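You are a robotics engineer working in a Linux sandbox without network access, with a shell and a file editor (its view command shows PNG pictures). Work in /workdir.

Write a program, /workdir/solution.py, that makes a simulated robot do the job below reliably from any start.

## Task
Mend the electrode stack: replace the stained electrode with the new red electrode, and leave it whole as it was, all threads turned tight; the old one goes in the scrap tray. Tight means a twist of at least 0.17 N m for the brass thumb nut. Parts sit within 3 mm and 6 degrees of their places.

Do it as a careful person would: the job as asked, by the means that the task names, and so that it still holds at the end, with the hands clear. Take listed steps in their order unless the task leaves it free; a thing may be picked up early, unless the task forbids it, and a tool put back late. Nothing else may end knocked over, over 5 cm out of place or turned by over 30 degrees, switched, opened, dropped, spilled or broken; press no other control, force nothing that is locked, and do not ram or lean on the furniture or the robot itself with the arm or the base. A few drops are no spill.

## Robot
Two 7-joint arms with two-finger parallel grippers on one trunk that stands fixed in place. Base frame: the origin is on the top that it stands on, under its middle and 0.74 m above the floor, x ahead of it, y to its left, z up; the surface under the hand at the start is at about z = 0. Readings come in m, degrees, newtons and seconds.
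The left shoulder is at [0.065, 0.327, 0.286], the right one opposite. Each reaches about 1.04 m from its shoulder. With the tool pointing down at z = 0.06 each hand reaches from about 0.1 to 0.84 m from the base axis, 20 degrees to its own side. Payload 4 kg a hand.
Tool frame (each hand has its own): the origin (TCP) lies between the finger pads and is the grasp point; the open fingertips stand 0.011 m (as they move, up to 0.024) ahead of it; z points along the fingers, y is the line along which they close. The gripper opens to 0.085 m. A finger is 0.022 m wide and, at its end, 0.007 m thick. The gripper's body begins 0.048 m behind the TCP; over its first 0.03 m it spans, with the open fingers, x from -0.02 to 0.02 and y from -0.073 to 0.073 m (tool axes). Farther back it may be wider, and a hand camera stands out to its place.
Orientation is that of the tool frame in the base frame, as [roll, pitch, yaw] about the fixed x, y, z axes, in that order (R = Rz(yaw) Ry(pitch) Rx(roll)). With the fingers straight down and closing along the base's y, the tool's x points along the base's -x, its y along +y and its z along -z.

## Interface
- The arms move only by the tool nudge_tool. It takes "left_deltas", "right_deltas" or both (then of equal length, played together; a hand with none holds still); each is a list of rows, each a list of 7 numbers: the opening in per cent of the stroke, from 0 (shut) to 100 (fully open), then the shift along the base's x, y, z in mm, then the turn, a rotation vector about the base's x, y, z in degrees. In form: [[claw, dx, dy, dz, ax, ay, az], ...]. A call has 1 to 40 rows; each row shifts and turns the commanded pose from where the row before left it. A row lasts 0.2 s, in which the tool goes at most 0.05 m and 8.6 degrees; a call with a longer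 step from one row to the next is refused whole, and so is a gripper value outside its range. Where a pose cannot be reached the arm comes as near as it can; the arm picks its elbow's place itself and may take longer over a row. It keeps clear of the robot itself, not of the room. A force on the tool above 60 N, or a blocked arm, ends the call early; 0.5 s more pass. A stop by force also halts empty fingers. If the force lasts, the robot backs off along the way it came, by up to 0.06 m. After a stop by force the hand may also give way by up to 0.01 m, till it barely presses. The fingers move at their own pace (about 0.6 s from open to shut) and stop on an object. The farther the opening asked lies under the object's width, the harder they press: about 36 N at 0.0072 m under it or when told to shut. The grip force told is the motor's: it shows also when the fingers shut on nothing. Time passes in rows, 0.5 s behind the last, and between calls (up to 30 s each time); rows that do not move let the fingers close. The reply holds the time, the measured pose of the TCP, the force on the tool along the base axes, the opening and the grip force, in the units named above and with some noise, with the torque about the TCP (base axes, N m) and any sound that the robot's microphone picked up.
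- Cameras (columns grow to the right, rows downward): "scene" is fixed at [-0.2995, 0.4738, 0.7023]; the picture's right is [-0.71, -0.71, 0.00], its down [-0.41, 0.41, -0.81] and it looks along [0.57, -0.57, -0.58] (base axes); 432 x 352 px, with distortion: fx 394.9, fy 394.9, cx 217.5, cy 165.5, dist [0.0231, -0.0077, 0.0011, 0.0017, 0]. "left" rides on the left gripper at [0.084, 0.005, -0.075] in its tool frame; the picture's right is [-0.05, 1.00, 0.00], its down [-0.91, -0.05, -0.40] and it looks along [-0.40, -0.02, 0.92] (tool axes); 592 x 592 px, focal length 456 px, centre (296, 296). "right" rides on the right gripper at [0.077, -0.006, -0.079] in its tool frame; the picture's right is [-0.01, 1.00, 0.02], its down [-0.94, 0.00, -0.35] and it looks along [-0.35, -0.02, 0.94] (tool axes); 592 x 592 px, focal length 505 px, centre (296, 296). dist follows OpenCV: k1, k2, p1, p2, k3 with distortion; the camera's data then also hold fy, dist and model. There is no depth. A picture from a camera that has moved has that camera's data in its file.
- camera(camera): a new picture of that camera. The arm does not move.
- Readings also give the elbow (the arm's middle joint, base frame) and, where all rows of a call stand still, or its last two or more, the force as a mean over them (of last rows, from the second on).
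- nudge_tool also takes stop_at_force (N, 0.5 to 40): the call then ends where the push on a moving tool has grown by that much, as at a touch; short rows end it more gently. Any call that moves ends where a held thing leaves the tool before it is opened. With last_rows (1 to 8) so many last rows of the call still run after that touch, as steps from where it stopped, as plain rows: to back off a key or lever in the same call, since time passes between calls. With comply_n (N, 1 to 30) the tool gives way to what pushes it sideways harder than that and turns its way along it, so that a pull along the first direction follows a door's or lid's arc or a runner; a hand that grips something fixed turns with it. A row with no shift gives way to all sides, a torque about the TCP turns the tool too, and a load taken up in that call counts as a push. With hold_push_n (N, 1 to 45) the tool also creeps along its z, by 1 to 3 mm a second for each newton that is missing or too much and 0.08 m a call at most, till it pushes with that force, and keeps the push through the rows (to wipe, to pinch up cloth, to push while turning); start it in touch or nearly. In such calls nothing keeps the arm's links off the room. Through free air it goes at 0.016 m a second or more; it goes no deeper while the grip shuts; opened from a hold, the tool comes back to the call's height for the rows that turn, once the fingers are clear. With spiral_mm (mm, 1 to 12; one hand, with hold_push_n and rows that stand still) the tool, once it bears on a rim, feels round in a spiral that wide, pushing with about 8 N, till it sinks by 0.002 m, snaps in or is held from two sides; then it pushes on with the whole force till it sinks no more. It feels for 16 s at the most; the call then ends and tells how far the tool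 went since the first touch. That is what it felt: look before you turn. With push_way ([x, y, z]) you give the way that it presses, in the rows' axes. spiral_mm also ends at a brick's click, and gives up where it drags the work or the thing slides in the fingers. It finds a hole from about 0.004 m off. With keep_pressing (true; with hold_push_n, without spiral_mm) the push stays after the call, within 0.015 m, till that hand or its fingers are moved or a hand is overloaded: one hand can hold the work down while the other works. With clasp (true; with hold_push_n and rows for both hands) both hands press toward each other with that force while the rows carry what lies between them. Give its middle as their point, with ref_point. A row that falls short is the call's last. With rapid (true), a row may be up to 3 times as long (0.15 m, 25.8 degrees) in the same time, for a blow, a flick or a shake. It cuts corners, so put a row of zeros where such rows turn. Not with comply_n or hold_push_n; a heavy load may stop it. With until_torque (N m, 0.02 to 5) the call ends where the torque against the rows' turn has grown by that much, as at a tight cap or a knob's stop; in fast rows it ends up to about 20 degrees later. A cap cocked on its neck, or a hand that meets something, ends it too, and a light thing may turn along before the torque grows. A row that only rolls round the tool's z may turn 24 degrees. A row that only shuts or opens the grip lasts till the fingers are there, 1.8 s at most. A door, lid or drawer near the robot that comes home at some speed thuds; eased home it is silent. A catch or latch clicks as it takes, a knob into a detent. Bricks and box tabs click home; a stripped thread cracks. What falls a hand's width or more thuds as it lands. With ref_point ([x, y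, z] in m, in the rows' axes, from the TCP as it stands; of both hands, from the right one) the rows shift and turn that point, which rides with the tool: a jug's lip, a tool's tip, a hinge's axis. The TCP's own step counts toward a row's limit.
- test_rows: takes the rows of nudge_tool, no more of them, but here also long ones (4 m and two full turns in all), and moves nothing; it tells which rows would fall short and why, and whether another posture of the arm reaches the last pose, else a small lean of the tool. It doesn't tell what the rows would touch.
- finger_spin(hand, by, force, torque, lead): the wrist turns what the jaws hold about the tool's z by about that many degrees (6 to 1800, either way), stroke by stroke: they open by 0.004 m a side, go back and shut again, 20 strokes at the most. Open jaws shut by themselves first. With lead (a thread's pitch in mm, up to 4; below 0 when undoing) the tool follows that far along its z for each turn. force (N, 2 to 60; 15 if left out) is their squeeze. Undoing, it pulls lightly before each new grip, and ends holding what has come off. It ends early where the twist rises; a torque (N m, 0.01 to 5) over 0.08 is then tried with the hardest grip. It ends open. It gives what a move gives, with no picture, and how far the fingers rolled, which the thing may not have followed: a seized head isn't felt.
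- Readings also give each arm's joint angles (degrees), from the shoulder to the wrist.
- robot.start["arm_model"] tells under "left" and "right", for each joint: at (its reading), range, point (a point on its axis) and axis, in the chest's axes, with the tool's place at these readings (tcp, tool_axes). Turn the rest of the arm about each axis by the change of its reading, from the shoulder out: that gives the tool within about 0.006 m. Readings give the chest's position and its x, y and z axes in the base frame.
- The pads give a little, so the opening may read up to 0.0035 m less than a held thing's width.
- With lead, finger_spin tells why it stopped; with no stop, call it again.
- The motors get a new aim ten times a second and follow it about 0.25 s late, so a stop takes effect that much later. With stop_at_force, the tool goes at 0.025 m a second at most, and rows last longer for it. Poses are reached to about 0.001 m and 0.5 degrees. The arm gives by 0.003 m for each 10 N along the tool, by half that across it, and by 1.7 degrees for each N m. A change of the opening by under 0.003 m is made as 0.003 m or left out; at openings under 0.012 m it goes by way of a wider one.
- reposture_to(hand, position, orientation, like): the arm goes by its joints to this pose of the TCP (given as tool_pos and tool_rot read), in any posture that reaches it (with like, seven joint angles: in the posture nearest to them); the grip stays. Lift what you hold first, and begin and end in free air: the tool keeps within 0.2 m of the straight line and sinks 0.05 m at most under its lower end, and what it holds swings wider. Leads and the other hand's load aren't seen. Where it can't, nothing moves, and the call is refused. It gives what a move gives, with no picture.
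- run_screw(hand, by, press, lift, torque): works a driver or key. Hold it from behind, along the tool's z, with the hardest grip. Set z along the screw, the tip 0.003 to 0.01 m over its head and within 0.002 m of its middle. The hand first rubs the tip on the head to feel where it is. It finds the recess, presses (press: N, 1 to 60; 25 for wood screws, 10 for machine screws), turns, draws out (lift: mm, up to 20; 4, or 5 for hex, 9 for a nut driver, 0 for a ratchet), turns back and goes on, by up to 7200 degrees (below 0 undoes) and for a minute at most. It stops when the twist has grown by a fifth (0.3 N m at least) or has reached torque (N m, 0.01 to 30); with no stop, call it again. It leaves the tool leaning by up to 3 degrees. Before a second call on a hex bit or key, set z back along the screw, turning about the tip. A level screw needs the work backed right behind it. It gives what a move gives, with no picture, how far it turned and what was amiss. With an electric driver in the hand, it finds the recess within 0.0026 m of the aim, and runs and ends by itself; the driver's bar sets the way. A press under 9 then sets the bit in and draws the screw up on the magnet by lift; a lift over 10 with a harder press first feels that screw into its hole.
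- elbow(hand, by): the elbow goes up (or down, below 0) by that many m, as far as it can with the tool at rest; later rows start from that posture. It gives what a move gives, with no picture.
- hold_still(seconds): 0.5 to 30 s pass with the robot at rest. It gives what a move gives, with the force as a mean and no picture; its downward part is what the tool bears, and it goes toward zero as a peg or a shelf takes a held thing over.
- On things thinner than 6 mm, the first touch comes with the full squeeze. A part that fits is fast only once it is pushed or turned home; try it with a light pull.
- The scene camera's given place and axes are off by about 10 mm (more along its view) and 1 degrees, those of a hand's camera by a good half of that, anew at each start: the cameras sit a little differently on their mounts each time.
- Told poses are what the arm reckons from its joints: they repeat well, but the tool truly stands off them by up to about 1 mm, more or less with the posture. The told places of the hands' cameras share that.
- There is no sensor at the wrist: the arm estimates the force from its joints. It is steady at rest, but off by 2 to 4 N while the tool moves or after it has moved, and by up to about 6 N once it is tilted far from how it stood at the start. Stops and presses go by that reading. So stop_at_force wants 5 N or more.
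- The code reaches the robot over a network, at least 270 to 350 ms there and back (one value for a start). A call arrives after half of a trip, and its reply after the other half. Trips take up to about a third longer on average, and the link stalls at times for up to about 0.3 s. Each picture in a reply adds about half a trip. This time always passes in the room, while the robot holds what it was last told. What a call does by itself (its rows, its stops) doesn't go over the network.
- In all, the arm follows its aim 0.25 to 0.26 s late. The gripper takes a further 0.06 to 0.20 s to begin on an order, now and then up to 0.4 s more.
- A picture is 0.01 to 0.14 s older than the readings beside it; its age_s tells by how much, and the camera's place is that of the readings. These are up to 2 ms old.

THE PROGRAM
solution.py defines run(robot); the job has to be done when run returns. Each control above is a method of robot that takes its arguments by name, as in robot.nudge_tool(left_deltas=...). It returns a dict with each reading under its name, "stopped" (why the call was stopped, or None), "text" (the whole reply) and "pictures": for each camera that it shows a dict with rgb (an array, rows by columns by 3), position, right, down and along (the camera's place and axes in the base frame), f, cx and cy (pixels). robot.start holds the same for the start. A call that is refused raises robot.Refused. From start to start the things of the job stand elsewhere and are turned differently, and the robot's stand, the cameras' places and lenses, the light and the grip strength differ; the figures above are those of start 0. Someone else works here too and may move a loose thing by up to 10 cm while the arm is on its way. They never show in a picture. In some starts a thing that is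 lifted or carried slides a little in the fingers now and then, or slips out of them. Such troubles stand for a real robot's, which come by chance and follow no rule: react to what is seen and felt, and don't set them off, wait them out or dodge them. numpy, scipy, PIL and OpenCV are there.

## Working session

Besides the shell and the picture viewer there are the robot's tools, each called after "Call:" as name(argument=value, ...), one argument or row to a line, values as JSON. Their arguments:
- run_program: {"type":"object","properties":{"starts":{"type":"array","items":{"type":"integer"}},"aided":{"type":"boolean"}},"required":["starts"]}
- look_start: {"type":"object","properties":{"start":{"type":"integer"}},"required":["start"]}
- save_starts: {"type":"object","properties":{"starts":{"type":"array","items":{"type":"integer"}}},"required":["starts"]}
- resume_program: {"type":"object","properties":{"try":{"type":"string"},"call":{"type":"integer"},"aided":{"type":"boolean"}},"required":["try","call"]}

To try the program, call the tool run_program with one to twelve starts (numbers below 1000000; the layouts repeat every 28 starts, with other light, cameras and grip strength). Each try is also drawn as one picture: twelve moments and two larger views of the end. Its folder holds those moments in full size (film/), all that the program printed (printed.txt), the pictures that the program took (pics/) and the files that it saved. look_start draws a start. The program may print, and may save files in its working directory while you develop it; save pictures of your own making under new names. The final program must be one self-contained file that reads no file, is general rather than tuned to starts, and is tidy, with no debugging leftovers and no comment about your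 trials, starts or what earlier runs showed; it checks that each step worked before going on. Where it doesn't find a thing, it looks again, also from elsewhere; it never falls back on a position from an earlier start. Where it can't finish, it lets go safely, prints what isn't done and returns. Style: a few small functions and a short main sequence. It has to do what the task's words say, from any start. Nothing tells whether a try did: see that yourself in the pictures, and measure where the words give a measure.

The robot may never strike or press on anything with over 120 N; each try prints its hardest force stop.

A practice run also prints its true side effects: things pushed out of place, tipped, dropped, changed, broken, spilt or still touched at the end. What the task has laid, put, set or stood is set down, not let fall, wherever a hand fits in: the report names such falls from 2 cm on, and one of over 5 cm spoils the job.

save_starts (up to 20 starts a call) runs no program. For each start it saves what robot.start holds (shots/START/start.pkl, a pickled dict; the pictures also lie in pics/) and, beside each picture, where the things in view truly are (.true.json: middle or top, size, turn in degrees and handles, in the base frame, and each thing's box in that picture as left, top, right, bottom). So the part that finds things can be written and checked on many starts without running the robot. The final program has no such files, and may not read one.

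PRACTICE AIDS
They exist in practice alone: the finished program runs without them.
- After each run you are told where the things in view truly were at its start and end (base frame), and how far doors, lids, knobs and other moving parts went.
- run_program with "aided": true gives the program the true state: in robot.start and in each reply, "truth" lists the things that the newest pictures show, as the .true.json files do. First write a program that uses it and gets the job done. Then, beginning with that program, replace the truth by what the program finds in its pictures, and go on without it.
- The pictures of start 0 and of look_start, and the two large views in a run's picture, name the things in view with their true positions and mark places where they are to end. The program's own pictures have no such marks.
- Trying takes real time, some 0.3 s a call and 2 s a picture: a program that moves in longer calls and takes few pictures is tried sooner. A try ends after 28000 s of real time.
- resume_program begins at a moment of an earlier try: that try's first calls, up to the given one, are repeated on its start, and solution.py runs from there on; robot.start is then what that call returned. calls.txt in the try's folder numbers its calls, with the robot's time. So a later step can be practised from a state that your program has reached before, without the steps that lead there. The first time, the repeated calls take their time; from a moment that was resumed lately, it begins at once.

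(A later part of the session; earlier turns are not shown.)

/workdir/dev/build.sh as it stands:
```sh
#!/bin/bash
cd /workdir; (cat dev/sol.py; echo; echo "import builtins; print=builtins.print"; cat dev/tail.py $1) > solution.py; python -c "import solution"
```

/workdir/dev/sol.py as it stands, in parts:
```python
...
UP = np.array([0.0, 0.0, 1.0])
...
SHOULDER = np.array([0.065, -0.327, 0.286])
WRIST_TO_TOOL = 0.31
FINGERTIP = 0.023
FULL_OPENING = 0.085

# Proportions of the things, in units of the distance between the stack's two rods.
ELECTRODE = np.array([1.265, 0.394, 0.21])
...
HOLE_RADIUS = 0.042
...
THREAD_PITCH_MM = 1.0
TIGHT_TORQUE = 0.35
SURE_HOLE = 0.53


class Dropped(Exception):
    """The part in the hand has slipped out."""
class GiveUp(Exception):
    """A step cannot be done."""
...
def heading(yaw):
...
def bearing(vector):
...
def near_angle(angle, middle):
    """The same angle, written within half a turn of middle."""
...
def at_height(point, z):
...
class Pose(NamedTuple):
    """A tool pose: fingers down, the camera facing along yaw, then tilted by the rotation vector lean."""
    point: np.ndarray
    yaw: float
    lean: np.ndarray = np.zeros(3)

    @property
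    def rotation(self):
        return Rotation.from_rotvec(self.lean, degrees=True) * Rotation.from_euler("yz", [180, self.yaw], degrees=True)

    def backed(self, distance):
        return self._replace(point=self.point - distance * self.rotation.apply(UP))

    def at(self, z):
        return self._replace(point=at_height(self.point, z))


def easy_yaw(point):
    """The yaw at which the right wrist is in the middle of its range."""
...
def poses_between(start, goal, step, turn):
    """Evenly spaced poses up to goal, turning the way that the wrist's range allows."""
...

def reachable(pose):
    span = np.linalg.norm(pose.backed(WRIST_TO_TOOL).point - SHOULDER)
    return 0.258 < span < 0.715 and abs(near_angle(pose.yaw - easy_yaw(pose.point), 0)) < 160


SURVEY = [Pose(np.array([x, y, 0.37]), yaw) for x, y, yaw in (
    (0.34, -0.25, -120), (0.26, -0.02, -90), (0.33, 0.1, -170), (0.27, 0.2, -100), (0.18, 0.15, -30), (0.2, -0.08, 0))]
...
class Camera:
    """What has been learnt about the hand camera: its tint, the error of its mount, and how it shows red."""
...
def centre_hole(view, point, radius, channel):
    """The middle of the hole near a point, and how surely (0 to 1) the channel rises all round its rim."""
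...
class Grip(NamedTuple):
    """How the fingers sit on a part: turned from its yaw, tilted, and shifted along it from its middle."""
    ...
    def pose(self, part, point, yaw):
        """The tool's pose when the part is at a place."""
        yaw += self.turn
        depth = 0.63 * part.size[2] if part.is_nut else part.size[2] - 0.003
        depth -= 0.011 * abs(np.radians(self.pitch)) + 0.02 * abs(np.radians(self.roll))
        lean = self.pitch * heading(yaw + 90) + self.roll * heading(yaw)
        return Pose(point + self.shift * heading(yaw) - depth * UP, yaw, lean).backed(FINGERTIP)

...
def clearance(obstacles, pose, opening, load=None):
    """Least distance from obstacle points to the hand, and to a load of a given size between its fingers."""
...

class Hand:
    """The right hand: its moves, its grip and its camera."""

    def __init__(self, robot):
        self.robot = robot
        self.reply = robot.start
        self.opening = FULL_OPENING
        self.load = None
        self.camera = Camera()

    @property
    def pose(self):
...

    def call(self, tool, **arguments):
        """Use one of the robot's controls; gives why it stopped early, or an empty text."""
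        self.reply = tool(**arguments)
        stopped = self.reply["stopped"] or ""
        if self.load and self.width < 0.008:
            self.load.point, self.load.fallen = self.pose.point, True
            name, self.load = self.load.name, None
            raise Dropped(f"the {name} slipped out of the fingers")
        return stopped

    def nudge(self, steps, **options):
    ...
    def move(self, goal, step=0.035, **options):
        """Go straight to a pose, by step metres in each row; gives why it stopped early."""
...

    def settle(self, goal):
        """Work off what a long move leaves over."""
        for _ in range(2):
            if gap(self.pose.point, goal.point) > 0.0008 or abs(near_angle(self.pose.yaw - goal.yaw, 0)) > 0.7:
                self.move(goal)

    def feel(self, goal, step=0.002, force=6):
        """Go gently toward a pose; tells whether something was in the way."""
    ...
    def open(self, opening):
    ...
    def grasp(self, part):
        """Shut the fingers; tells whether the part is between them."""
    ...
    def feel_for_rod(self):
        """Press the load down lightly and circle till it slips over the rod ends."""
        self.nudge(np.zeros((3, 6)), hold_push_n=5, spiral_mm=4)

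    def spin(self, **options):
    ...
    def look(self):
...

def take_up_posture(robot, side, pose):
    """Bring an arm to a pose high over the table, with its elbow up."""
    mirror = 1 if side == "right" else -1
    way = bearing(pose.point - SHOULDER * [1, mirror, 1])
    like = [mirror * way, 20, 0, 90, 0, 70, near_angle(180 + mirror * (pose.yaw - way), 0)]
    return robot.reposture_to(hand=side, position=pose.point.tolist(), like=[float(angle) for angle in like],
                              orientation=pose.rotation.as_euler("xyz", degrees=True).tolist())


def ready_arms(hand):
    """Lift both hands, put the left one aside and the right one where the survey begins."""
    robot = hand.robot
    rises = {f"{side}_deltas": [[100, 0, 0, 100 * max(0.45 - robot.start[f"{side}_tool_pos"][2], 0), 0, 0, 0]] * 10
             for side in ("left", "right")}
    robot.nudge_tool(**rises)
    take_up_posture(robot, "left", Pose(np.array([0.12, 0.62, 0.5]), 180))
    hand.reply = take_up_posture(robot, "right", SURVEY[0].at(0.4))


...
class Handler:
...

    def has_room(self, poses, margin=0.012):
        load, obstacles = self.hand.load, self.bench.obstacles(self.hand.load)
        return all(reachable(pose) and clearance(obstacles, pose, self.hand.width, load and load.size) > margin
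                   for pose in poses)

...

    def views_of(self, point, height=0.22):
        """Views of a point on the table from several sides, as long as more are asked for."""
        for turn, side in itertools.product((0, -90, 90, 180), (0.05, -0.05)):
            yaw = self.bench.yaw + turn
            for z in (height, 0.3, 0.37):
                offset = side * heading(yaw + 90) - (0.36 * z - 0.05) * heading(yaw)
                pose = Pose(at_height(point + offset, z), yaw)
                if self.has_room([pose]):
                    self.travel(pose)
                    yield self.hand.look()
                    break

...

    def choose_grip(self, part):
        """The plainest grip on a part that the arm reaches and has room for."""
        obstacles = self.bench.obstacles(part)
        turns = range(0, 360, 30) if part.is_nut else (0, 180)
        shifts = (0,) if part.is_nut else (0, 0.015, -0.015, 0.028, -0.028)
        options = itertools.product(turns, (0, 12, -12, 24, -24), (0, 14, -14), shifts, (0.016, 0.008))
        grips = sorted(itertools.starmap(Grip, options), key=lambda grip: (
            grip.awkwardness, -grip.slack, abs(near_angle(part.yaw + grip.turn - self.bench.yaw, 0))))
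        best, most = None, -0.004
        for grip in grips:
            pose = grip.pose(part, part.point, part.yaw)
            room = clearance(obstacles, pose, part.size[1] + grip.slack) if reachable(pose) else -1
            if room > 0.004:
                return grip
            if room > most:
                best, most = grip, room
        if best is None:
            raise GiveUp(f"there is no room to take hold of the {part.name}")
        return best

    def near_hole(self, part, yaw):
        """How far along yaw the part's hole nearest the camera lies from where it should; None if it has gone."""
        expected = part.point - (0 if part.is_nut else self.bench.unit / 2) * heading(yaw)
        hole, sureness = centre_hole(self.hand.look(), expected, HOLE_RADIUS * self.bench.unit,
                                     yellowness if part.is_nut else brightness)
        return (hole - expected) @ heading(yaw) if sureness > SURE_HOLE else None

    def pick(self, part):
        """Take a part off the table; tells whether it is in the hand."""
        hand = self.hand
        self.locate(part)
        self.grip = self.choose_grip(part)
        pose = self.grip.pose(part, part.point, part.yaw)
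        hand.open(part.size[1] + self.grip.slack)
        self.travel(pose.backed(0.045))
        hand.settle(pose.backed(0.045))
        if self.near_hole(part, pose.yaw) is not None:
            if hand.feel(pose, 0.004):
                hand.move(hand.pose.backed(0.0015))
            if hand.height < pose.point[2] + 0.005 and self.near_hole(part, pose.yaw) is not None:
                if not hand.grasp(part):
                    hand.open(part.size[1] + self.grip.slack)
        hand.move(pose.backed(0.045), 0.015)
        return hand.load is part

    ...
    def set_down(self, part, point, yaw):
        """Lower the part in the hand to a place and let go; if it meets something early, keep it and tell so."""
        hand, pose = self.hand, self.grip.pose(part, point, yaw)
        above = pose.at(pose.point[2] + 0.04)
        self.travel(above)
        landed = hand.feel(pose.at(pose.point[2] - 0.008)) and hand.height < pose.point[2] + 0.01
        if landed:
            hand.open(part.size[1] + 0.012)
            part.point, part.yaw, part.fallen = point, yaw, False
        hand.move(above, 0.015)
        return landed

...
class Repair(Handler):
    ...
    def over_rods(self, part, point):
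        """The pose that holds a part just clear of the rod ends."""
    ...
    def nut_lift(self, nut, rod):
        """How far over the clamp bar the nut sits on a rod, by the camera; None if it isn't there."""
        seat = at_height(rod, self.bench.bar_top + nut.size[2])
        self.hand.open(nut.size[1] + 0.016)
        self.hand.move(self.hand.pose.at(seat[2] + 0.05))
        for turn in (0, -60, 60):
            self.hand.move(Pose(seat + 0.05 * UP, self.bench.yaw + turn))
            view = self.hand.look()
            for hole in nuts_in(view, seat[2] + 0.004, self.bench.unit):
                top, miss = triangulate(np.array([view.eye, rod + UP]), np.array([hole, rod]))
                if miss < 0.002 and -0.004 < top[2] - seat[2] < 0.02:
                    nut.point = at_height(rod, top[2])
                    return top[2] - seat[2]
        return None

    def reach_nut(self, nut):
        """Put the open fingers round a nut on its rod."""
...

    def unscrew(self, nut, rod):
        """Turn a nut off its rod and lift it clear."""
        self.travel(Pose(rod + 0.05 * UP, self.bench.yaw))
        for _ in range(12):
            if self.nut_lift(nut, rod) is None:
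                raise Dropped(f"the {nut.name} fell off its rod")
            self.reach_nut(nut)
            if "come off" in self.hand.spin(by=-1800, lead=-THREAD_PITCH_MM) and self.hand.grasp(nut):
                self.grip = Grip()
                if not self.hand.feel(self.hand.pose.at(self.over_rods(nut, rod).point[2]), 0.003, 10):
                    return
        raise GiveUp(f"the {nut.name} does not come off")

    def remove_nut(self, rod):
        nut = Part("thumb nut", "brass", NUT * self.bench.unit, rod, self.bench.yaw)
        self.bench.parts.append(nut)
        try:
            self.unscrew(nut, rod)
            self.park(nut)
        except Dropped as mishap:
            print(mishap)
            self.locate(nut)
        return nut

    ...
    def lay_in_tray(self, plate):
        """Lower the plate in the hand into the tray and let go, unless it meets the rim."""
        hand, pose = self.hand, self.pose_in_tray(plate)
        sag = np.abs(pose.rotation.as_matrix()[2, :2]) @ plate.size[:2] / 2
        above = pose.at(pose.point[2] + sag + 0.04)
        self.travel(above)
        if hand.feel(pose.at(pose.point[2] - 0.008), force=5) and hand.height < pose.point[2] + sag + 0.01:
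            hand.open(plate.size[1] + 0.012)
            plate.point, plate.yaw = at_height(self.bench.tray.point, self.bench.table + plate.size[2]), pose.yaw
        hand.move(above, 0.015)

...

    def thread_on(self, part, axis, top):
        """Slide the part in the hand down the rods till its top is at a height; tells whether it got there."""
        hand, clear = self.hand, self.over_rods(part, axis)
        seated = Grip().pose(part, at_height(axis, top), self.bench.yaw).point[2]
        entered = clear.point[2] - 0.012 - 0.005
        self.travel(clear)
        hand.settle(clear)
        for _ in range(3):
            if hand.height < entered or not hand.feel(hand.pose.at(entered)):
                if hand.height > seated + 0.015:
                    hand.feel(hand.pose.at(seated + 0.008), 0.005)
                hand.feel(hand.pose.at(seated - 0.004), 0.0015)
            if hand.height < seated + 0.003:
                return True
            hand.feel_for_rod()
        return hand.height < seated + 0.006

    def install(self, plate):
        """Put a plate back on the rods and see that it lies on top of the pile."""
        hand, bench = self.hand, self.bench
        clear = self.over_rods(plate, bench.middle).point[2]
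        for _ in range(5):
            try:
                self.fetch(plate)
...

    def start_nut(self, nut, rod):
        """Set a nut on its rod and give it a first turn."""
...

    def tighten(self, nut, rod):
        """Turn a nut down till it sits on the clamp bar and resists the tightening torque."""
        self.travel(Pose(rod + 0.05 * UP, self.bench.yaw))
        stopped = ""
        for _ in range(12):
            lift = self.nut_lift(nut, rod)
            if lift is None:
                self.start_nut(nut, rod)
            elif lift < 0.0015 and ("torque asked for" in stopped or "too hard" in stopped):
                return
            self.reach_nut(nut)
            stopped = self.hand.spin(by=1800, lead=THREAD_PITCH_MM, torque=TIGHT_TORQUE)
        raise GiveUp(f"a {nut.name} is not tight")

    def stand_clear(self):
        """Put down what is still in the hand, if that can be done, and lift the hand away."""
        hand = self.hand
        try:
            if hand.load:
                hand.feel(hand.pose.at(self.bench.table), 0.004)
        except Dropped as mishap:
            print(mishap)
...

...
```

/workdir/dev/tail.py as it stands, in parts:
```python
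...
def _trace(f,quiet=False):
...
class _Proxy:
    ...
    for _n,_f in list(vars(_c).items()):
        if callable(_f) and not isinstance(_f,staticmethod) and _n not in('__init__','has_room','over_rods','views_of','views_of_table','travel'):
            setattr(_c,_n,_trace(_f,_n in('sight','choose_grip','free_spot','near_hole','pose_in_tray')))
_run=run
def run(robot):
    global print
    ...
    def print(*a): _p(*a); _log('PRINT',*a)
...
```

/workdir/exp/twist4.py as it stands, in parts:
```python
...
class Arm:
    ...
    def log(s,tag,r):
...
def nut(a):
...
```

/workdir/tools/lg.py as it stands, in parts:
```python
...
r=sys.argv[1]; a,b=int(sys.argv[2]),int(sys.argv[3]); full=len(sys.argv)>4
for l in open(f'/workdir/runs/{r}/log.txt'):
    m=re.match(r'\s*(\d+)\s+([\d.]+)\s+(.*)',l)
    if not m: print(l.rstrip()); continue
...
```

```bash
cd /workdir && cp dev/sol.py dev/sol_v1.py && python - <<'E'
s=open('dev/sol.py').read()
def rep(a,b,n=1):
    global s
    assert s.count(a)==n,(s.count(a),a)
    s=s.replace(a,b)
rep('''FULL_OPENING = 0.085
''','''FULL_OPENING = 0.085
OVER_ALL = 0.37
''')
rep('''TIGHT_TORQUE = 0.35
''','''TIGHT_TORQUE = 0.35
LEAST_TORQUE = 0.22
''')
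rep('''def reachable(pose):
    span = np.linalg.norm(pose.backed(WRIST_TO_TOOL).point - SHOULDER)
    return 0.258 < span < 0.715 and abs(near_angle(pose.yaw - easy_yaw(pose.point), 0)) < 160
''','''def within_span(pose):
    return 0.258 < np.linalg.norm(pose.backed(WRIST_TO_TOOL).point - SHOULDER) < 0.715


def reachable(pose):
    return within_span(pose) and abs(near_angle(pose.yaw - easy_yaw(pose.point), 0)) < 160
''')
rep('np.array([x, y, 0.37])','np.array([x, y, OVER_ALL])',2)
rep('''    @property
    def is_nut(self):
        return self.colour == "brass"
''','''    @property
    def is_nut(self):
        return self.colour == "brass"

    @property
    def hold(self):
        """How far the fingertips reach down its sides."""
        return 0.63 * self.size[2] if self.is_nut else self.size[2] - 0.003
''')
rep('''        depth = 0.63 * part.size[2] if part.is_nut else part.size[2] - 0.003
        depth -= 0.011 * abs(np.radians(self.pitch)) + 0.02 * abs(np.radians(self.roll))
''','''        depth = part.hold - 0.011 * abs(np.radians(self.pitch)) - 0.02 * abs(np.radians(self.roll))
''')
rep('''        self.load = None
        self.camera = Camera()
''','''        self.load = None
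        self.fell_short = False
        self.camera = Camera()
''')
rep('''    def call(self, tool, **arguments):''','''    @property
    def twisted(self):
        """Whether the arm's joints have drifted toward their ends."""
        return self.fell_short or (abs(self.reply["right_joint angles"][2]) > 100 and not self.load)

    def call(self, tool, **arguments):''')
rep('''        stopped = self.reply["stopped"] or ""
        if self.load and''','''        self.fell_short |= "right hand out of reach" in self.reply["text"]
        if self.load and''')
rep('''slipped out of the fingers")
        return stopped
''','''slipped out of the fingers")
        return self.reply["stopped"] or ""
''')
rep('''    def settle(self, goal):''','''    def untwist(self, toward):
        """Rise over everything and give the arm a plain posture, facing a point."""
        point = at_height(SHOULDER + 0.38 * heading(np.clip(bearing(toward - SHOULDER), -20, 55)), OVER_ALL + 0.02)
        self.move(self.pose.at(max(self.height, point[2])))
        self.call(self.robot.reposture_to, **plain_posture("right", Pose(point, easy_yaw(point))))
        self.fell_short = False

    def settle(self, goal):''')
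a=s.index('def take_up_posture'); b=s.index('def ready_arms')
s=s[:a]+s[b:]
rep('''class Hand:
''','''def plain_posture(side, pose):
    """The order that brings an arm to a pose with its elbow up."""
    mirror = 1 if side == "right" else -1
    way = bearing(pose.point - SHOULDER * [1, mirror, 1])
    like = [mirror * way, 20, 0, 90, 0, 70, near_angle(180 + mirror * (pose.yaw - way), 0)]
    return dict(hand=side, position=pose.point.tolist(), like=[float(angle) for angle in like],
                orientation=pose.rotation.as_euler("xyz", degrees=True).tolist())


class Hand:
''')
rep('''    take_up_posture(robot, "left", Pose(np.array([0.12, 0.62, 0.5]), 180))
    hand.reply = take_up_posture(robot, "right", SURVEY[0].at(0.4))
''','''    hand.call(robot.reposture_to, **plain_posture("left", Pose(np.array([0.12, 0.62, 0.5]), 180)))
    hand.untwist(SURVEY[0].point)
''')
a=s.index('    def has_room'); b=s.index('    def views_of(')
s=s[:a]+'''    def has_room(self, poses):
        load, obstacles = self.hand.load, self.bench.obstacles(self.hand.load)
        return all(within_span(pose) and clearance(obstacles, pose, self.hand.width, load and load.size) > 0.012
                   for pose in poses)

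    def way_to(self, goal):
        """The corners of a way to a pose: up as far as is needed to pass over everything, across, and down."""
        start = self.hand.pose
        for z in [*np.arange(max(start.point[2], goal.point[2]), OVER_ALL, 0.015), OVER_ALL]:
            if self.has_room(poses_between(start.at(z), goal.at(z), 0.015, 10)[1:]):
                break
        return start.at(z), goal.at(z), goal

    def travel(self, goal):
        """Go to a pose without touching anything."""
        hand = self.hand
        for _ in range(2):
            if hand.twisted:
                hand.untwist(goal.point)
            for pose in self.way_to(goal):
                if len(poses_between(hand.pose, pose, 0.002, 1)) > 2 and hand.move(pose):
                    raise GiveUp("the hand met something on its way")
            if np.linalg.norm(hand.pose.point - goal.point) < 0.005:
                break
        hand.fell_short = False

'''+s[b:]
rep('''            for z in (height, 0.3, 0.37):''','''            for z in (height, 0.3, OVER_ALL):''')
rep('''                if self.has_room([pose]):''','''                if reachable(pose) and self.has_room([pose]):''')
a=s.index('    def near_hole'); b=s.index('    def pick(')
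s=s[:a]+'''    def still_there(self, part, yaw):
        """Whether the camera, facing along yaw, shows the part's nearest hole where it was."""
        hole = part.point - (0 if part.is_nut else self.bench.unit / 2) * heading(yaw)
        channel = yellowness if part.is_nut else brightness
        return centre_hole(self.hand.look(), hole, HOLE_RADIUS * self.bench.unit, channel)[1] > SURE_HOLE

'''+s[b:]
rep('self.near_hole(part, pose.yaw) is not None','self.still_there(part, pose.yaw)',2)
rep('''hand.height < pose.point[2] + 0.01
        if landed''','''hand.height < pose.point[2] + part.hold + 0.001
        if landed''')
rep('''hand.height < pose.point[2] + sag + 0.01:''','''hand.height < pose.point[2] + sag + plate.hold:''')
rep('''        self.hand.move(self.hand.pose.at(seat[2] + 0.05))
        for turn in (0, -60, 60):
            self.hand.move(Pose(seat + 0.05 * UP, self.bench.yaw + turn))
''','''        for turn in (0, -60, 60):
            self.travel(Pose(seat + 0.05 * UP, self.bench.yaw + turn))
''')
a=s.index('    def unscrew'); b=s.index('    def remove_nut')
s=s[:a]+'''    def unscrew(self, nut, rod):
        """Turn a nut off its rod and lift it clear; near the thread's end a light pull tells whether it is free."""
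        hand, self.grip = self.hand, Grip()
        for _ in range(10):
            lift = self.nut_lift(nut, rod)
            if lift is None:
                raise Dropped(f"the {nut.name} fell off its rod")
            self.reach_nut(nut)
            came_off = "come off" in hand.spin(by=-1800, lead=-THREAD_PITCH_MM)
            try:
                if (came_off or lift > 0.0035) and hand.grasp(nut):
                    if not hand.feel(hand.pose.at(self.over_rods(nut, rod).point[2]), 0.003, 8):
                        return
            except Dropped as mishap:
                print(mishap)
        raise GiveUp(f"the {nut.name} does not come off")

'''+s[b:]
a=s.index('    def thread_on'); b=s.index('    def install')
s=s[:a]+'''    def thread_on(self, part, axis, top):
        """Slide the part in the hand down the rods till its top is at a height; tells whether it got there."""
        hand, clear = self.hand, self.over_rods(part, axis)
        seated = Grip().pose(part, at_height(axis, top), self.bench.yaw).point[2]
        on_rod_ends = clear.point[2] - 0.012
        self.travel(clear)
        hand.settle(clear)
        for attempt in range(4):
            if attempt:
                hand.feel_for_rod()
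            for z, step in ((on_rod_ends - 0.005, 0.002), (seated + 0.012, 0.005), (seated - 0.004, 0.002)):
                if hand.height > z and hand.feel(hand.pose.at(z), step):
                    break
            slid = min(part.hold, on_rod_ends - seated - 0.0015) if attempt else 0.003
            if hand.height < seated + slid:
                return True
        return False

'''+s[b:]
rep('''                print(mishap)
                self.travel(Pose(rod + 0.05 * UP, self.bench.yaw))
''','''                print(mishap)
''')
a=s.index('    def tighten'); b=s.index('    def stand_clear')
s=s[:a]+'''    def tighten(self, nut, rod):
        """Turn a nut down till it sits on the clamp bar and resists the torque; where the pads slip, less is asked."""
        torque, resists = TIGHT_TORQUE, False
        for _ in range(14):
            lift = self.nut_lift(nut, rod)
            if lift is None:
                self.start_nut(nut, rod)
                continue
            seated = lift < 0.002
            if seated and resists:
                return
            self.reach_nut(nut)
            if resists:
                self.hand.spin(by=-360, lead=-THREAD_PITCH_MM)
            resists = "torque asked for" in self.hand.spin(by=1800, lead=THREAD_PITCH_MM, torque=torque)
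            if seated and not resists:
                torque = max(0.8 * torque, LEAST_TORQUE)
        raise GiveUp(f"a {nut.name} is not tight")

'''+s[b:]
open('dev/sol.py','w').write(s)
t=open('dev/tail.py').read()
t=t.replace("'views_of_table','travel'","'views_of_table','travel','way_to'").replace("'near_hole'","'still_there'")
t=t.replace("_run=run\n","Hand.untwist=_trace(Hand.untwist)\n_run=run\n")
open('dev/tail.py','w').write(t)
E
dev/build.sh
cat > tools/sum.py <<'E'
"""sum.py prefix: one line per run with notable events"""
import sys,re,glob
for d in sorted(glob.glob('/workdir/runs/%s_*'%sys.argv[1]),key=lambda d:int(d.split('start')[1])):
    ev=[];cnt={}
    for l in open(d+'/log.txt'):
        m=re.match(r'\s*(\d+)\s+([\d.]+)\s+(.*)',l)
        if not m: continue
        n,t=m[1],m[3]
        for key,pat in (('untw','> untwist'),('reach','right hand out of reach'),('spiral','spiral_mm'),('gone','still_there False'),('pickF','pick False'),('pinF','pin_down False'),('setF','set_down False'),('thrF','thread_on False'),('trayF','is_in_tray False'),('heard','heard'),('hard','too hard'),('comply','comply'),('back',"'by': -360"),('lowT',"'torque': 0.2")):
            if pat in t: cnt.setdefault(key,[]).append(n)
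        if 'choose_grip' in t and not re.search(r'G\(\d+, 0, 0, 0, 0.016',t): ev.append(n+':'+t[14:].replace(' ',''))
        if t.startswith('PRINT'): ev.append(n+':'+t[6:])
        if t.startswith('< sight None') and int(n)>50: cnt.setdefault('miss',[]).append(n)
    print(d.split('/')[-1],*['%s=%s'%(k,','.join(v[:8])+('+%d'%(len(v)-8) if len(v)>8 else '')) for k,v in cnt.items()],*ev)
E
python tools/sum.py 018
```

```text
018_start0 pickF=208 463:calls 463 sim 1683.4 cpu 7
018_start1 reach=96 111:the clamp bar slipped out of the fingers 442:calls 442 sim 1479.2 cpu 7
018_start8 reach=287,288 464:calls 464 sim 1657.0 cpu 7
018_start9 435:calls 435 sim 1354.9 cpu 7
018_start14 reach=235,237,238,246,247,248,250,251+14 pickF=238,251,262,273,284,297 186:G(180,-12,0,-0.015,0.016) 297:Stopped: the yellow electrode could not be picked up. Not done: stack rebuilt with the red electrode; both nuts tight. 299:calls 299 sim 786.9 cpu 6
018_start15 pickF=256 457:calls 457 sim 1435.9 cpu 7
018_start16 441:calls 441 sim 1456.2 cpu 7
018_start17 setF=157 spiral=218,220,222 pickF=241 161:the yellow electrode slipped out of the fingers 231:G(0,-12,14,0,0.016) 246:G(180,12,14,0,0.016) 366:G(90,-12,0,0,0.016) 508:calls 508 sim 1529.2 cpu 10
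018_start20 134:Stopped: the thumb nut does not come off. Not done: stained electrode to the scrap tray; stack rebuilt with the red electrode; both nuts tight. 136:calls 136 sim 1021.0 cpu 3
018_start22 spiral=236,238,240 434:calls 434 sim 1383.7 cpu 6
```

Call:
run_program(
  starts=[14,20,30,32,33,34,35,38,39,40,41,46],
  aided=true,
)

```text
start 14: the simulator could not run this start; take another

start 20: the simulator could not run this start; take another

start 30: the simulator could not run this start; take another

start 32: the simulator could not run this start; take another

start 33: the simulator could not run this start; take another

start 34: the simulator could not run this start; take another

start 35: the simulator could not run this start; take another

start 38: the simulator could not run this start; take another

start 39: the simulator could not run this start; take another

start 40: the simulator could not run this start; take another

start 41: the simulator could not run this start; take another

start 46: the simulator could not run this start; take another
```

```bash
cd /workdir; python tools/sum.py 030
```

```text
030_start14 untw=2,330 reach=329,330,331,334,335 184:G(180,-12,0,-0.015,0.016)
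030_start20 untw=2 195:G(180,0,0,0.015,0.008)
030_start30 untw=2,282 spiral=270 reach=281,282,283,286,287
030_start32 untw=2 gone=279 pickF=280 285:G(0,0,0,-0.015,0.016)
030_start33 untw=2 gone=380 pickF=381 386:G(0,-12,0,0,0.016)
030_start34 untw=2 hard=108 219:G(180,0,0,0.015,0.008)
030_start35 untw=2 hard=77 spiral=289
030_start38 untw=2 spiral=314
030_start39 untw=2,314,395 gone=208 pickF=209 reach=313,314,315,318,319,394,395,399+1 spiral=417 140:the purple electrode slipped out of the fingers
030_start40 untw=2 spiral=236
030_start41 untw=2
030_start46 untw=2,293 reach=292,293,297,298
```

```bash
cd /workdir && for d in runs/030_*; do echo $d $(stat -c %y $d/solution.py | cut -c12-19) $(stat -c %y $d/log.txt | cut -c12-19) $(tail -1 $d/log.txt | cut -c1-110) $(ls $d | tr '\n' ' '); done; df -h /workdir /tmp; du -sh runs; free -m; cat runs/030_start14/printed.txt
```

```text
runs/030_start14 21:59:05 22:15:43 410 1258.0 . nudge 5 {'stop_at_force': 6} [0.1916 0.0024 0.1455] [-179.8, -0.1, 124.3] F [1.0, -2.3, 3.0] w log.txt pics printed.txt solution.py
runs/030_start20 21:59:05 22:16:04 427 1278.1 . nudge 5 {'stop_at_force': 6} [0.3255 0.0253 0.154 ] [-179.9, 0.1, 94.9] F [0.8, 0.0, 0.7] w 0.0 log.txt pics printed.txt solution.py
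runs/030_start30 21:59:12 22:16:06 384 1227.6 . nudge 2 [0.2851 0.0439 0.182 ] [179.4, -0.3, -72.4] F [-1.0, -1.2, 3.3] w 0.0388 q [ 84 28 log.txt pics printed.txt solution.py
runs/030_start32 21:59:13 22:15:58 418 1267.2 < thread_on True log.txt pics printed.txt solution.py
runs/030_start33 21:58:49 22:15:38 430 1305.4 . nudge 4 {'stop_at_force': 6} [ 0.3012 -0.1276 0.1546] [179.9, 0.0, 97.4] F [1.6, -1.7, 1.3] w log.txt pics printed.txt solution.py
runs/030_start34 21:58:21 22:15:56 418 1321.2 < thread_on True log.txt pics printed.txt solution.py
runs/030_start35 21:58:48 22:16:05 388 1318.8 . nudge 2 [ 0.3193 -0.0063 0.1906] [180.0, -0.6, -164.8] F [0.3, -0.1, -2.4] w 0.04 q [ 98 3 log.txt pics printed.txt solution.py
runs/030_start38 21:58:23 22:15:33 393 1273.3 . nudge 5 {'stop_at_force': 6} [0.3171 0.0049 0.1508] [-179.8, -0.2, 80.1] F [-0.5, -0.9, 0.4] w log.txt pics printed.txt solution.py
runs/030_start39 21:58:47 22:15:50 435 1327.6 . nudge 4 {'stop_at_force': 6} [ 0.245 -0.0058 0.1524] [-179.9, -0.3, 85.7] F [-0.2, 0.0, 0.0] log.txt pics printed.txt solution.py
runs/030_start40 21:58:22 22:15:06 394 1232.9 . nudge 4 {'stop_at_force': 6} [ 0.3224 -0.0113 0.1471] [-179.9, -0.1, 82.1] F [0.5, -0.3, -0.8] log.txt pics printed.txt solution.py
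runs/030_start41 21:58:22 22:16:07 381 1267.8 . nudge 1 [ 0.3029 -0.0061 0.1486] [-179.6, -0.5, -37.4] F [2.8, -0.5, -1.3] w 0.0387 q [ 76 2 log.txt pics printed.txt solution.py
runs/030_start46 21:58:47 22:16:06 398 1324.7 . nudge 1 [0.2962 0.0143 0.1837] [179.1, 0.2, -157.7] F [-0.8, -1.3, 0.8] w 0.0389 q [ 100 35 log.txt pics printed.txt solution.py
Filesystem      Size  Used Avail Use% Mounted on
/dev/vda        252G  3.7G   78G   5% /
/dev/vda        252G  3.7G   78G   5% /
2.2G	runs
               total        used        free      shared  buff/cache   available
Mem:            3984         360        3587          13         272        3624
Swap:              0           0           0
```

```bash
cd /workdir && for x in 14:329 30:281 39:313 39:394 46:292; do r=${x%:*}; n=${x#*:}; awk -v n=$n '$1==n' runs/030_start$r/log.txt | grep reach | sed 's/F \[.*\] w/w/; s/right hand out of reach, approached as far as the arm can//' | cut -c1-250; done; python tools/lg.py 030_start34 100 125 all | grep "finge\|< nut_lift\|f8" | cut -c1-250;  python tools/lg.py 030_start35 50 95 all | grep "finge\|< nut_lift\|f8" | cut -c1-250; for x in 30:270 35:289 38:314 39:417 40:236; do r=${x%:*}; n=${x#*:}; echo; python tools/lg.py 030_start$r $((n-3)) $((n+2)) all | cut -c1-230; done
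```

```text
329  882.2      . nudge 6  [0.0879 0.1942 0.37  ] [-179.9, 0.3, 124.3] w 0.0452 q [ 68  36 -43  53  24  99  23] e0.63 : row 6 (row 6: the arm would meet the other arm; short by 0.021 m and 0.0 degrees)
281  882.6      . nudge 4  [0.1042 0.1964 0.3701] [179.7, 0.1, 97.0] w 0.0456 q [ 70  34 -34  52  19  98   0] e0.64 : row 3 (row 3: the arm would meet the other arm; short by 0.006 m and 0.0 degrees)
313  883.7      . nudge 4  [0.0825 0.1916 0.3696] [-179.9, 0.2, 85.8] w 0.0476 q [ 74  33 -29  54  15  97 -11] e0.64 : row 3 (row 3: the arm would meet the other arm; short by 0.022 m and 0.0 degrees)
394 1174.2      . nudge 4  [0.1085 0.2154 0.369 ] [-179.8, 0.3, 86.1] w 0.0405 q [ 76  36 -21  46  12  99  -6] e0.63 : row 4 (row 4: the arm would meet the other arm; short by 0.006 m and 0.0 degrees)
292  888.3      . nudge 4  [0.1046 0.2124 0.3706] [179.8, -0.2, 82.5] w 0.0464 q [ 76  35 -21  48  12  98 -10] e0.63 : row 4 (row 4: the arm would meet the other arm; short by 0.014 m and 0.0 degrees)
101 . nudge 7 {f8} [0.3203 -0.0126 0.1654] [179.9 0.2 61.6] F [0.8 -1.4 -0.8] w 0.0242 q7=-2 e0.67 TOUCH r3
105 < nut_lift 0.0056
108 . finge 0 {'by': -1800 'lead': -1.0} [0.3196 -0.013 0.1652] [180.0 -0.1 125.2] F [1.3 -1.9 -0.8] w 0.0367 q7=53 e0.66 fingers rolled: -193.0 strokes: 7 stopped: it turns too hard or the strokes slip at about 0.84 N m
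110 . nudge 8 {f8} [0.3196 -0.013 0.1652] [180.0 -0.1 125.2] F [1.3 -2.1 -0.6] w 0.0242 q7=53 e0.66 TOUCH r3
114 < nut_lift 0.0053
117 . finge 0 {'by': -1800 'lead': -1.0} [0.3191 -0.0134 0.1691] [-179.5 0.0 -91.1] F [1.4 -0.8 -1.5] w 0.0246 q7=168 e0.56 fingers rolled: -190.0 strokes: 2 stopped: it has come off its thread and is still held
119 . nudge 6 {f8} [0.3198 -0.0131 0.1874] [-179.5 0.0 -91.1] F [1.0 -0.8 -2.0] w 0.0246 q7=170 e0.57
52 . finge 0 {'by': -1800 'lead': -1.0} [0.3194 -0.0063 0.1555] [-179.7 -0.5 -95.2] F [0.4 -2.1 0.3] w 0.0353 q7=169 e0.59 fingers rolled: -711.0 strokes: 6
56 < nut_lift 0.0013
59 . finge 0 {'by': -1800 'lead': -1.0} [0.3196 -0.0063 0.1569] [-179.8 -0.4 -94.1] F [-0.8 -0.8 -0.2] w 0.0347 q7=169 e0.58 fingers rolled: -890.0 strokes: 6
63 < nut_lift 0.0044
67 . finge 0 {'by': -1800 'lead': -1.0} [0.3195 -0.0055 0.1599] [-179.2 0.2 -94.6] F [-1.2 -1.0 -0.8] w 0.0347 q7=168 e0.58 fingers rolled: -890.0 strokes: 6
69 . nudge 7 {f8} [0.3196 -0.0055 0.16 ] [-179.2 0.3 -94.6] F [-1.2 -1.3 -0.9] w 0.0232 q7=168 e0.58 TOUCH r3
73 < nut_lift 0.0067
77 . finge 0 {'by': -1800 'lead': -1.0} [0.3197 -0.0064 0.1608] [179.9 -0.1 119.0] F [0.0 -0.7 -0.3] w 0.0353 q7=47 e0.65 fingers rolled: -170.0 strokes: 6 stopped: it turns too hard or the strokes slip at about 0.90 N m
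79 . nudge 7 {f8} [0.3198 -0.0064 0.1609] [179.9 -0.1 119.0] F [-1.3 -1.3 -0.7] w 0.0236 q7=47 e0.65 TOUCH r3
83 < nut_lift 0.0071
86 . finge 0 {'by': -1800 'lead': -1.0} [0.3199 -0.0063 0.1655] [179.8 -0.1 -94.3] F [1.3 -1.0 -1.0] w 0.0232 q7=168 e0.58 fingers rolled: -170.0 strokes: 2 stopped: it has come off its thread and is still held
88 . nudge 5 {f8} [0.3197 -0.0067 0.1804] [179.8 -0.1 -94.3] F [-0.5 -0.8 -1.7] w 0.0232 q7=168 e0.58

267 . nudge 9 {f6} [0.2893 0.0063 0.1115] [-179.8 -0.3 97.1] F [-0.1 -1.8 3.8] w 0.0292 q7=19 e0.64
268 . nudge 8 {f6} [0.2897 0.0065 0.1027] [-179.8 -0.3 97.1] F [0.2 -2.7 4.3] w 0.0292 q7=18 e0.64 TOUCH r7
269 . nudge 8 {f6} [0.2897 0.0065 0.1027] [-179.8 -0.2 97.1] F [-0.7 -2.0 4.4] w 0.0292 q7=18 e0.64 TOUCH r5
270 . nudge 3 {'hold_push_n': 5 'spiral_mm': 4} [0.2889 0.0056 0.1028] [179.5 -0.8 96.9] F [8.7 5.8 4.9] w 0.0292 q7=18 e0.64 the right tool went since the first touch: [-0.0008 -0.0009 0.0004]
271 . nudge 4 {f6} [0.2888 0.0056 0.1029] [179.6 -0.8 96.8] F [0.9 2.5 3.0] w 0.0292 q7=18 e0.64 TOUCH r3
271 < thread_on True
272 . nudge 1 [0.2887 0.0055 0.1027] [179.6 -0.8 96.8] F [0.5 1.9 2.8] w 0.0456 q7=18 e0.64

286 . nudge 9 {f6} [0.3233 -0.0455 0.1175] [179.8 -0.3 95.8] F [0.8 -1.2 -1.4] w 0.0308 q7=19 e0.64
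287 . nudge 9 {f6} [0.3234 -0.0455 0.1103] [179.8 -0.5 95.7] F [0.3 -1.3 -0.8] w 0.0308 q7=18 e0.64 TOUCH r7
288 . nudge 10 {f6} [0.3234 -0.0455 0.1103] [179.8 -0.5 95.8] F [0.4 -1.0 -0.7] w 0.0308 q7=18 e0.64 TOUCH r5
289 . nudge 3 {'hold_push_n': 5 'spiral_mm': 4} [0.3232 -0.046 0.1077] [-179.9 -3.3 95.3] F [-0.2 -1.9 0.2] w 0.0308 q7=20 e0.64 the right tool went since the first touch: [-0.0007 -0.0006 -0.0024] stopped in row 3 (right hand): i
290 . nudge 4 {f6} [0.3236 -0.046 0.1077] [-179.9 -3.3 95.3] F [0.0 -0.7 0.3] w 0.0308 q7=20 e0.64 TOUCH r3
290 < thread_on True
291 . nudge 1 [0.3235 -0.046 0.1077] [-179.9 -3.3 95.3] F [-0.2 -0.8 -0.3] w 0.0464 q7=20 e0.64

311 . nudge 3 {f6} [0.3231 0.0422 0.1427] [-180.0 0.6 79.9] F [0.9 -3.1 -1.4] w 0.0299 q7=6 e0.64
312 . nudge 9 {f6} [0.3228 0.0423 0.1385] [179.9 0.5 79.9] F [-0.6 -3.7 1.9] w 0.0299 q7=6 e0.63 TOUCH r4
313 . nudge 13 {f6} [0.3227 0.0423 0.1385] [-180.0 0.5 79.9] F [0.0 -3.9 2.0] w 0.0299 q7=6 e0.63 TOUCH r5
314 . nudge 3 {'hold_push_n': 5 'spiral_mm': 4} [0.3231 0.0419 0.1298] [179.6 0.3 79.9] F [-0.5 -0.8 0.0] w 0.0299 q7=5 e0.63 the right tool went since the first touch: [0.0004 -0.0003 -0.0089] stopped in row 3 (right hand): it sa
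315 . nudge 2 {f6} [0.323 0.0419 0.1298] [179.6 0.3 79.9] F [-0.4 -0.3 -0.3] w 0.0299 q7=5 e0.63 TOUCH r2
315 < thread_on True
316 . nudge 1 [0.323 0.0419 0.1297] [179.6 0.3 79.9] F [-0.3 0.0 -0.5] w 0.0461 q7=5 e0.63

414 . nudge 1 [0.2457 -0.0055 0.1783] [179.9 -0.6 86.3] F [0.8 -0.4 0.9] w 0.024 q7=22 e0.69
415 . nudge 9 {f6} [0.2457 -0.0055 0.1645] [179.9 -0.5 86.2] F [-0.4 0.1 -0.1] w 0.024 q7=22 e0.68 TOUCH r9
416 . nudge 4 {f6} [0.2457 -0.0056 0.1645] [179.9 -0.6 86.2] F [0.2 -0.2 1.6] w 0.024 q7=21 e0.68 TOUCH r4
417 . nudge 3 {'hold_push_n': 5 'spiral_mm': 4} [0.2457 -0.0075 0.156 ] [-180.0 -0.4 86.2] F [0.7 -0.3 1.0] w 0.0236 q7=21 e0.68 the right tool went since the first touch: [-0.0003 -0.0021 -0.0086] stopped in row 3 (right hand): i
418 . nudge 1 {f6} [0.2457 -0.0075 0.156 ] [-180.0 -0.4 86.2] F [0.0 -1.4 5.2] w 0.0236 q7=21 e0.68
418 < thread_on True
419 . finge 0 {'by': 360 'lead': 1.0} [0.2455 -0.0059 0.1549] [-180.0 0.5 -94.2] F [0.3 0.1 1.3] w 0.0355 q7=-140 e0.68 fingers rolled: 360.0 strokes: 3
419 > nut_lift <thumb nut [0.1476 0.1305 0.0063] -94.0> [0.2453 -0.0059 0.137 ]

233 . nudge 12 {f6} [0.3274 0.0259 0.0968] [179.7 0.3 82.5] F [0.2 -0.9 -1.3] w 0.0293 q7=7 e0.62
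234 . nudge 9 {f6} [0.3268 0.0258 0.088 ] [179.7 0.0 82.5] F [-0.7 -2.2 -0.3] w 0.0293 q7=7 e0.62 TOUCH r8
235 . nudge 8 {f6} [0.3271 0.0258 0.0881] [179.8 0.1 82.5] F [-0.9 -1.7 0.8] w 0.0293 q7=7 e0.62 TOUCH r4
236 . nudge 3 {'hold_push_n': 5 'spiral_mm': 4} [0.3269 0.0243 0.088 ] [-180.0 -0.2 83.0] F [-4.5 10.8 1.0] w 0.0293 q7=8 e0.62 the right tool went since the first touch: [-0.0001 -0.0012 0.0002]
237 . nudge 4 {f6} [0.3268 0.0244 0.0879] [-180.0 0.0 83.0] F [-1.4 1.8 -1.0] w 0.0293 q7=8 e0.62 TOUCH r3
237 < thread_on True
238 . nudge 1 [0.3268 0.0244 0.0878] [-180.0 0.0 83.0] F [-1.3 0.6 -1.2] w 0.046 q7=8 e0.62
```

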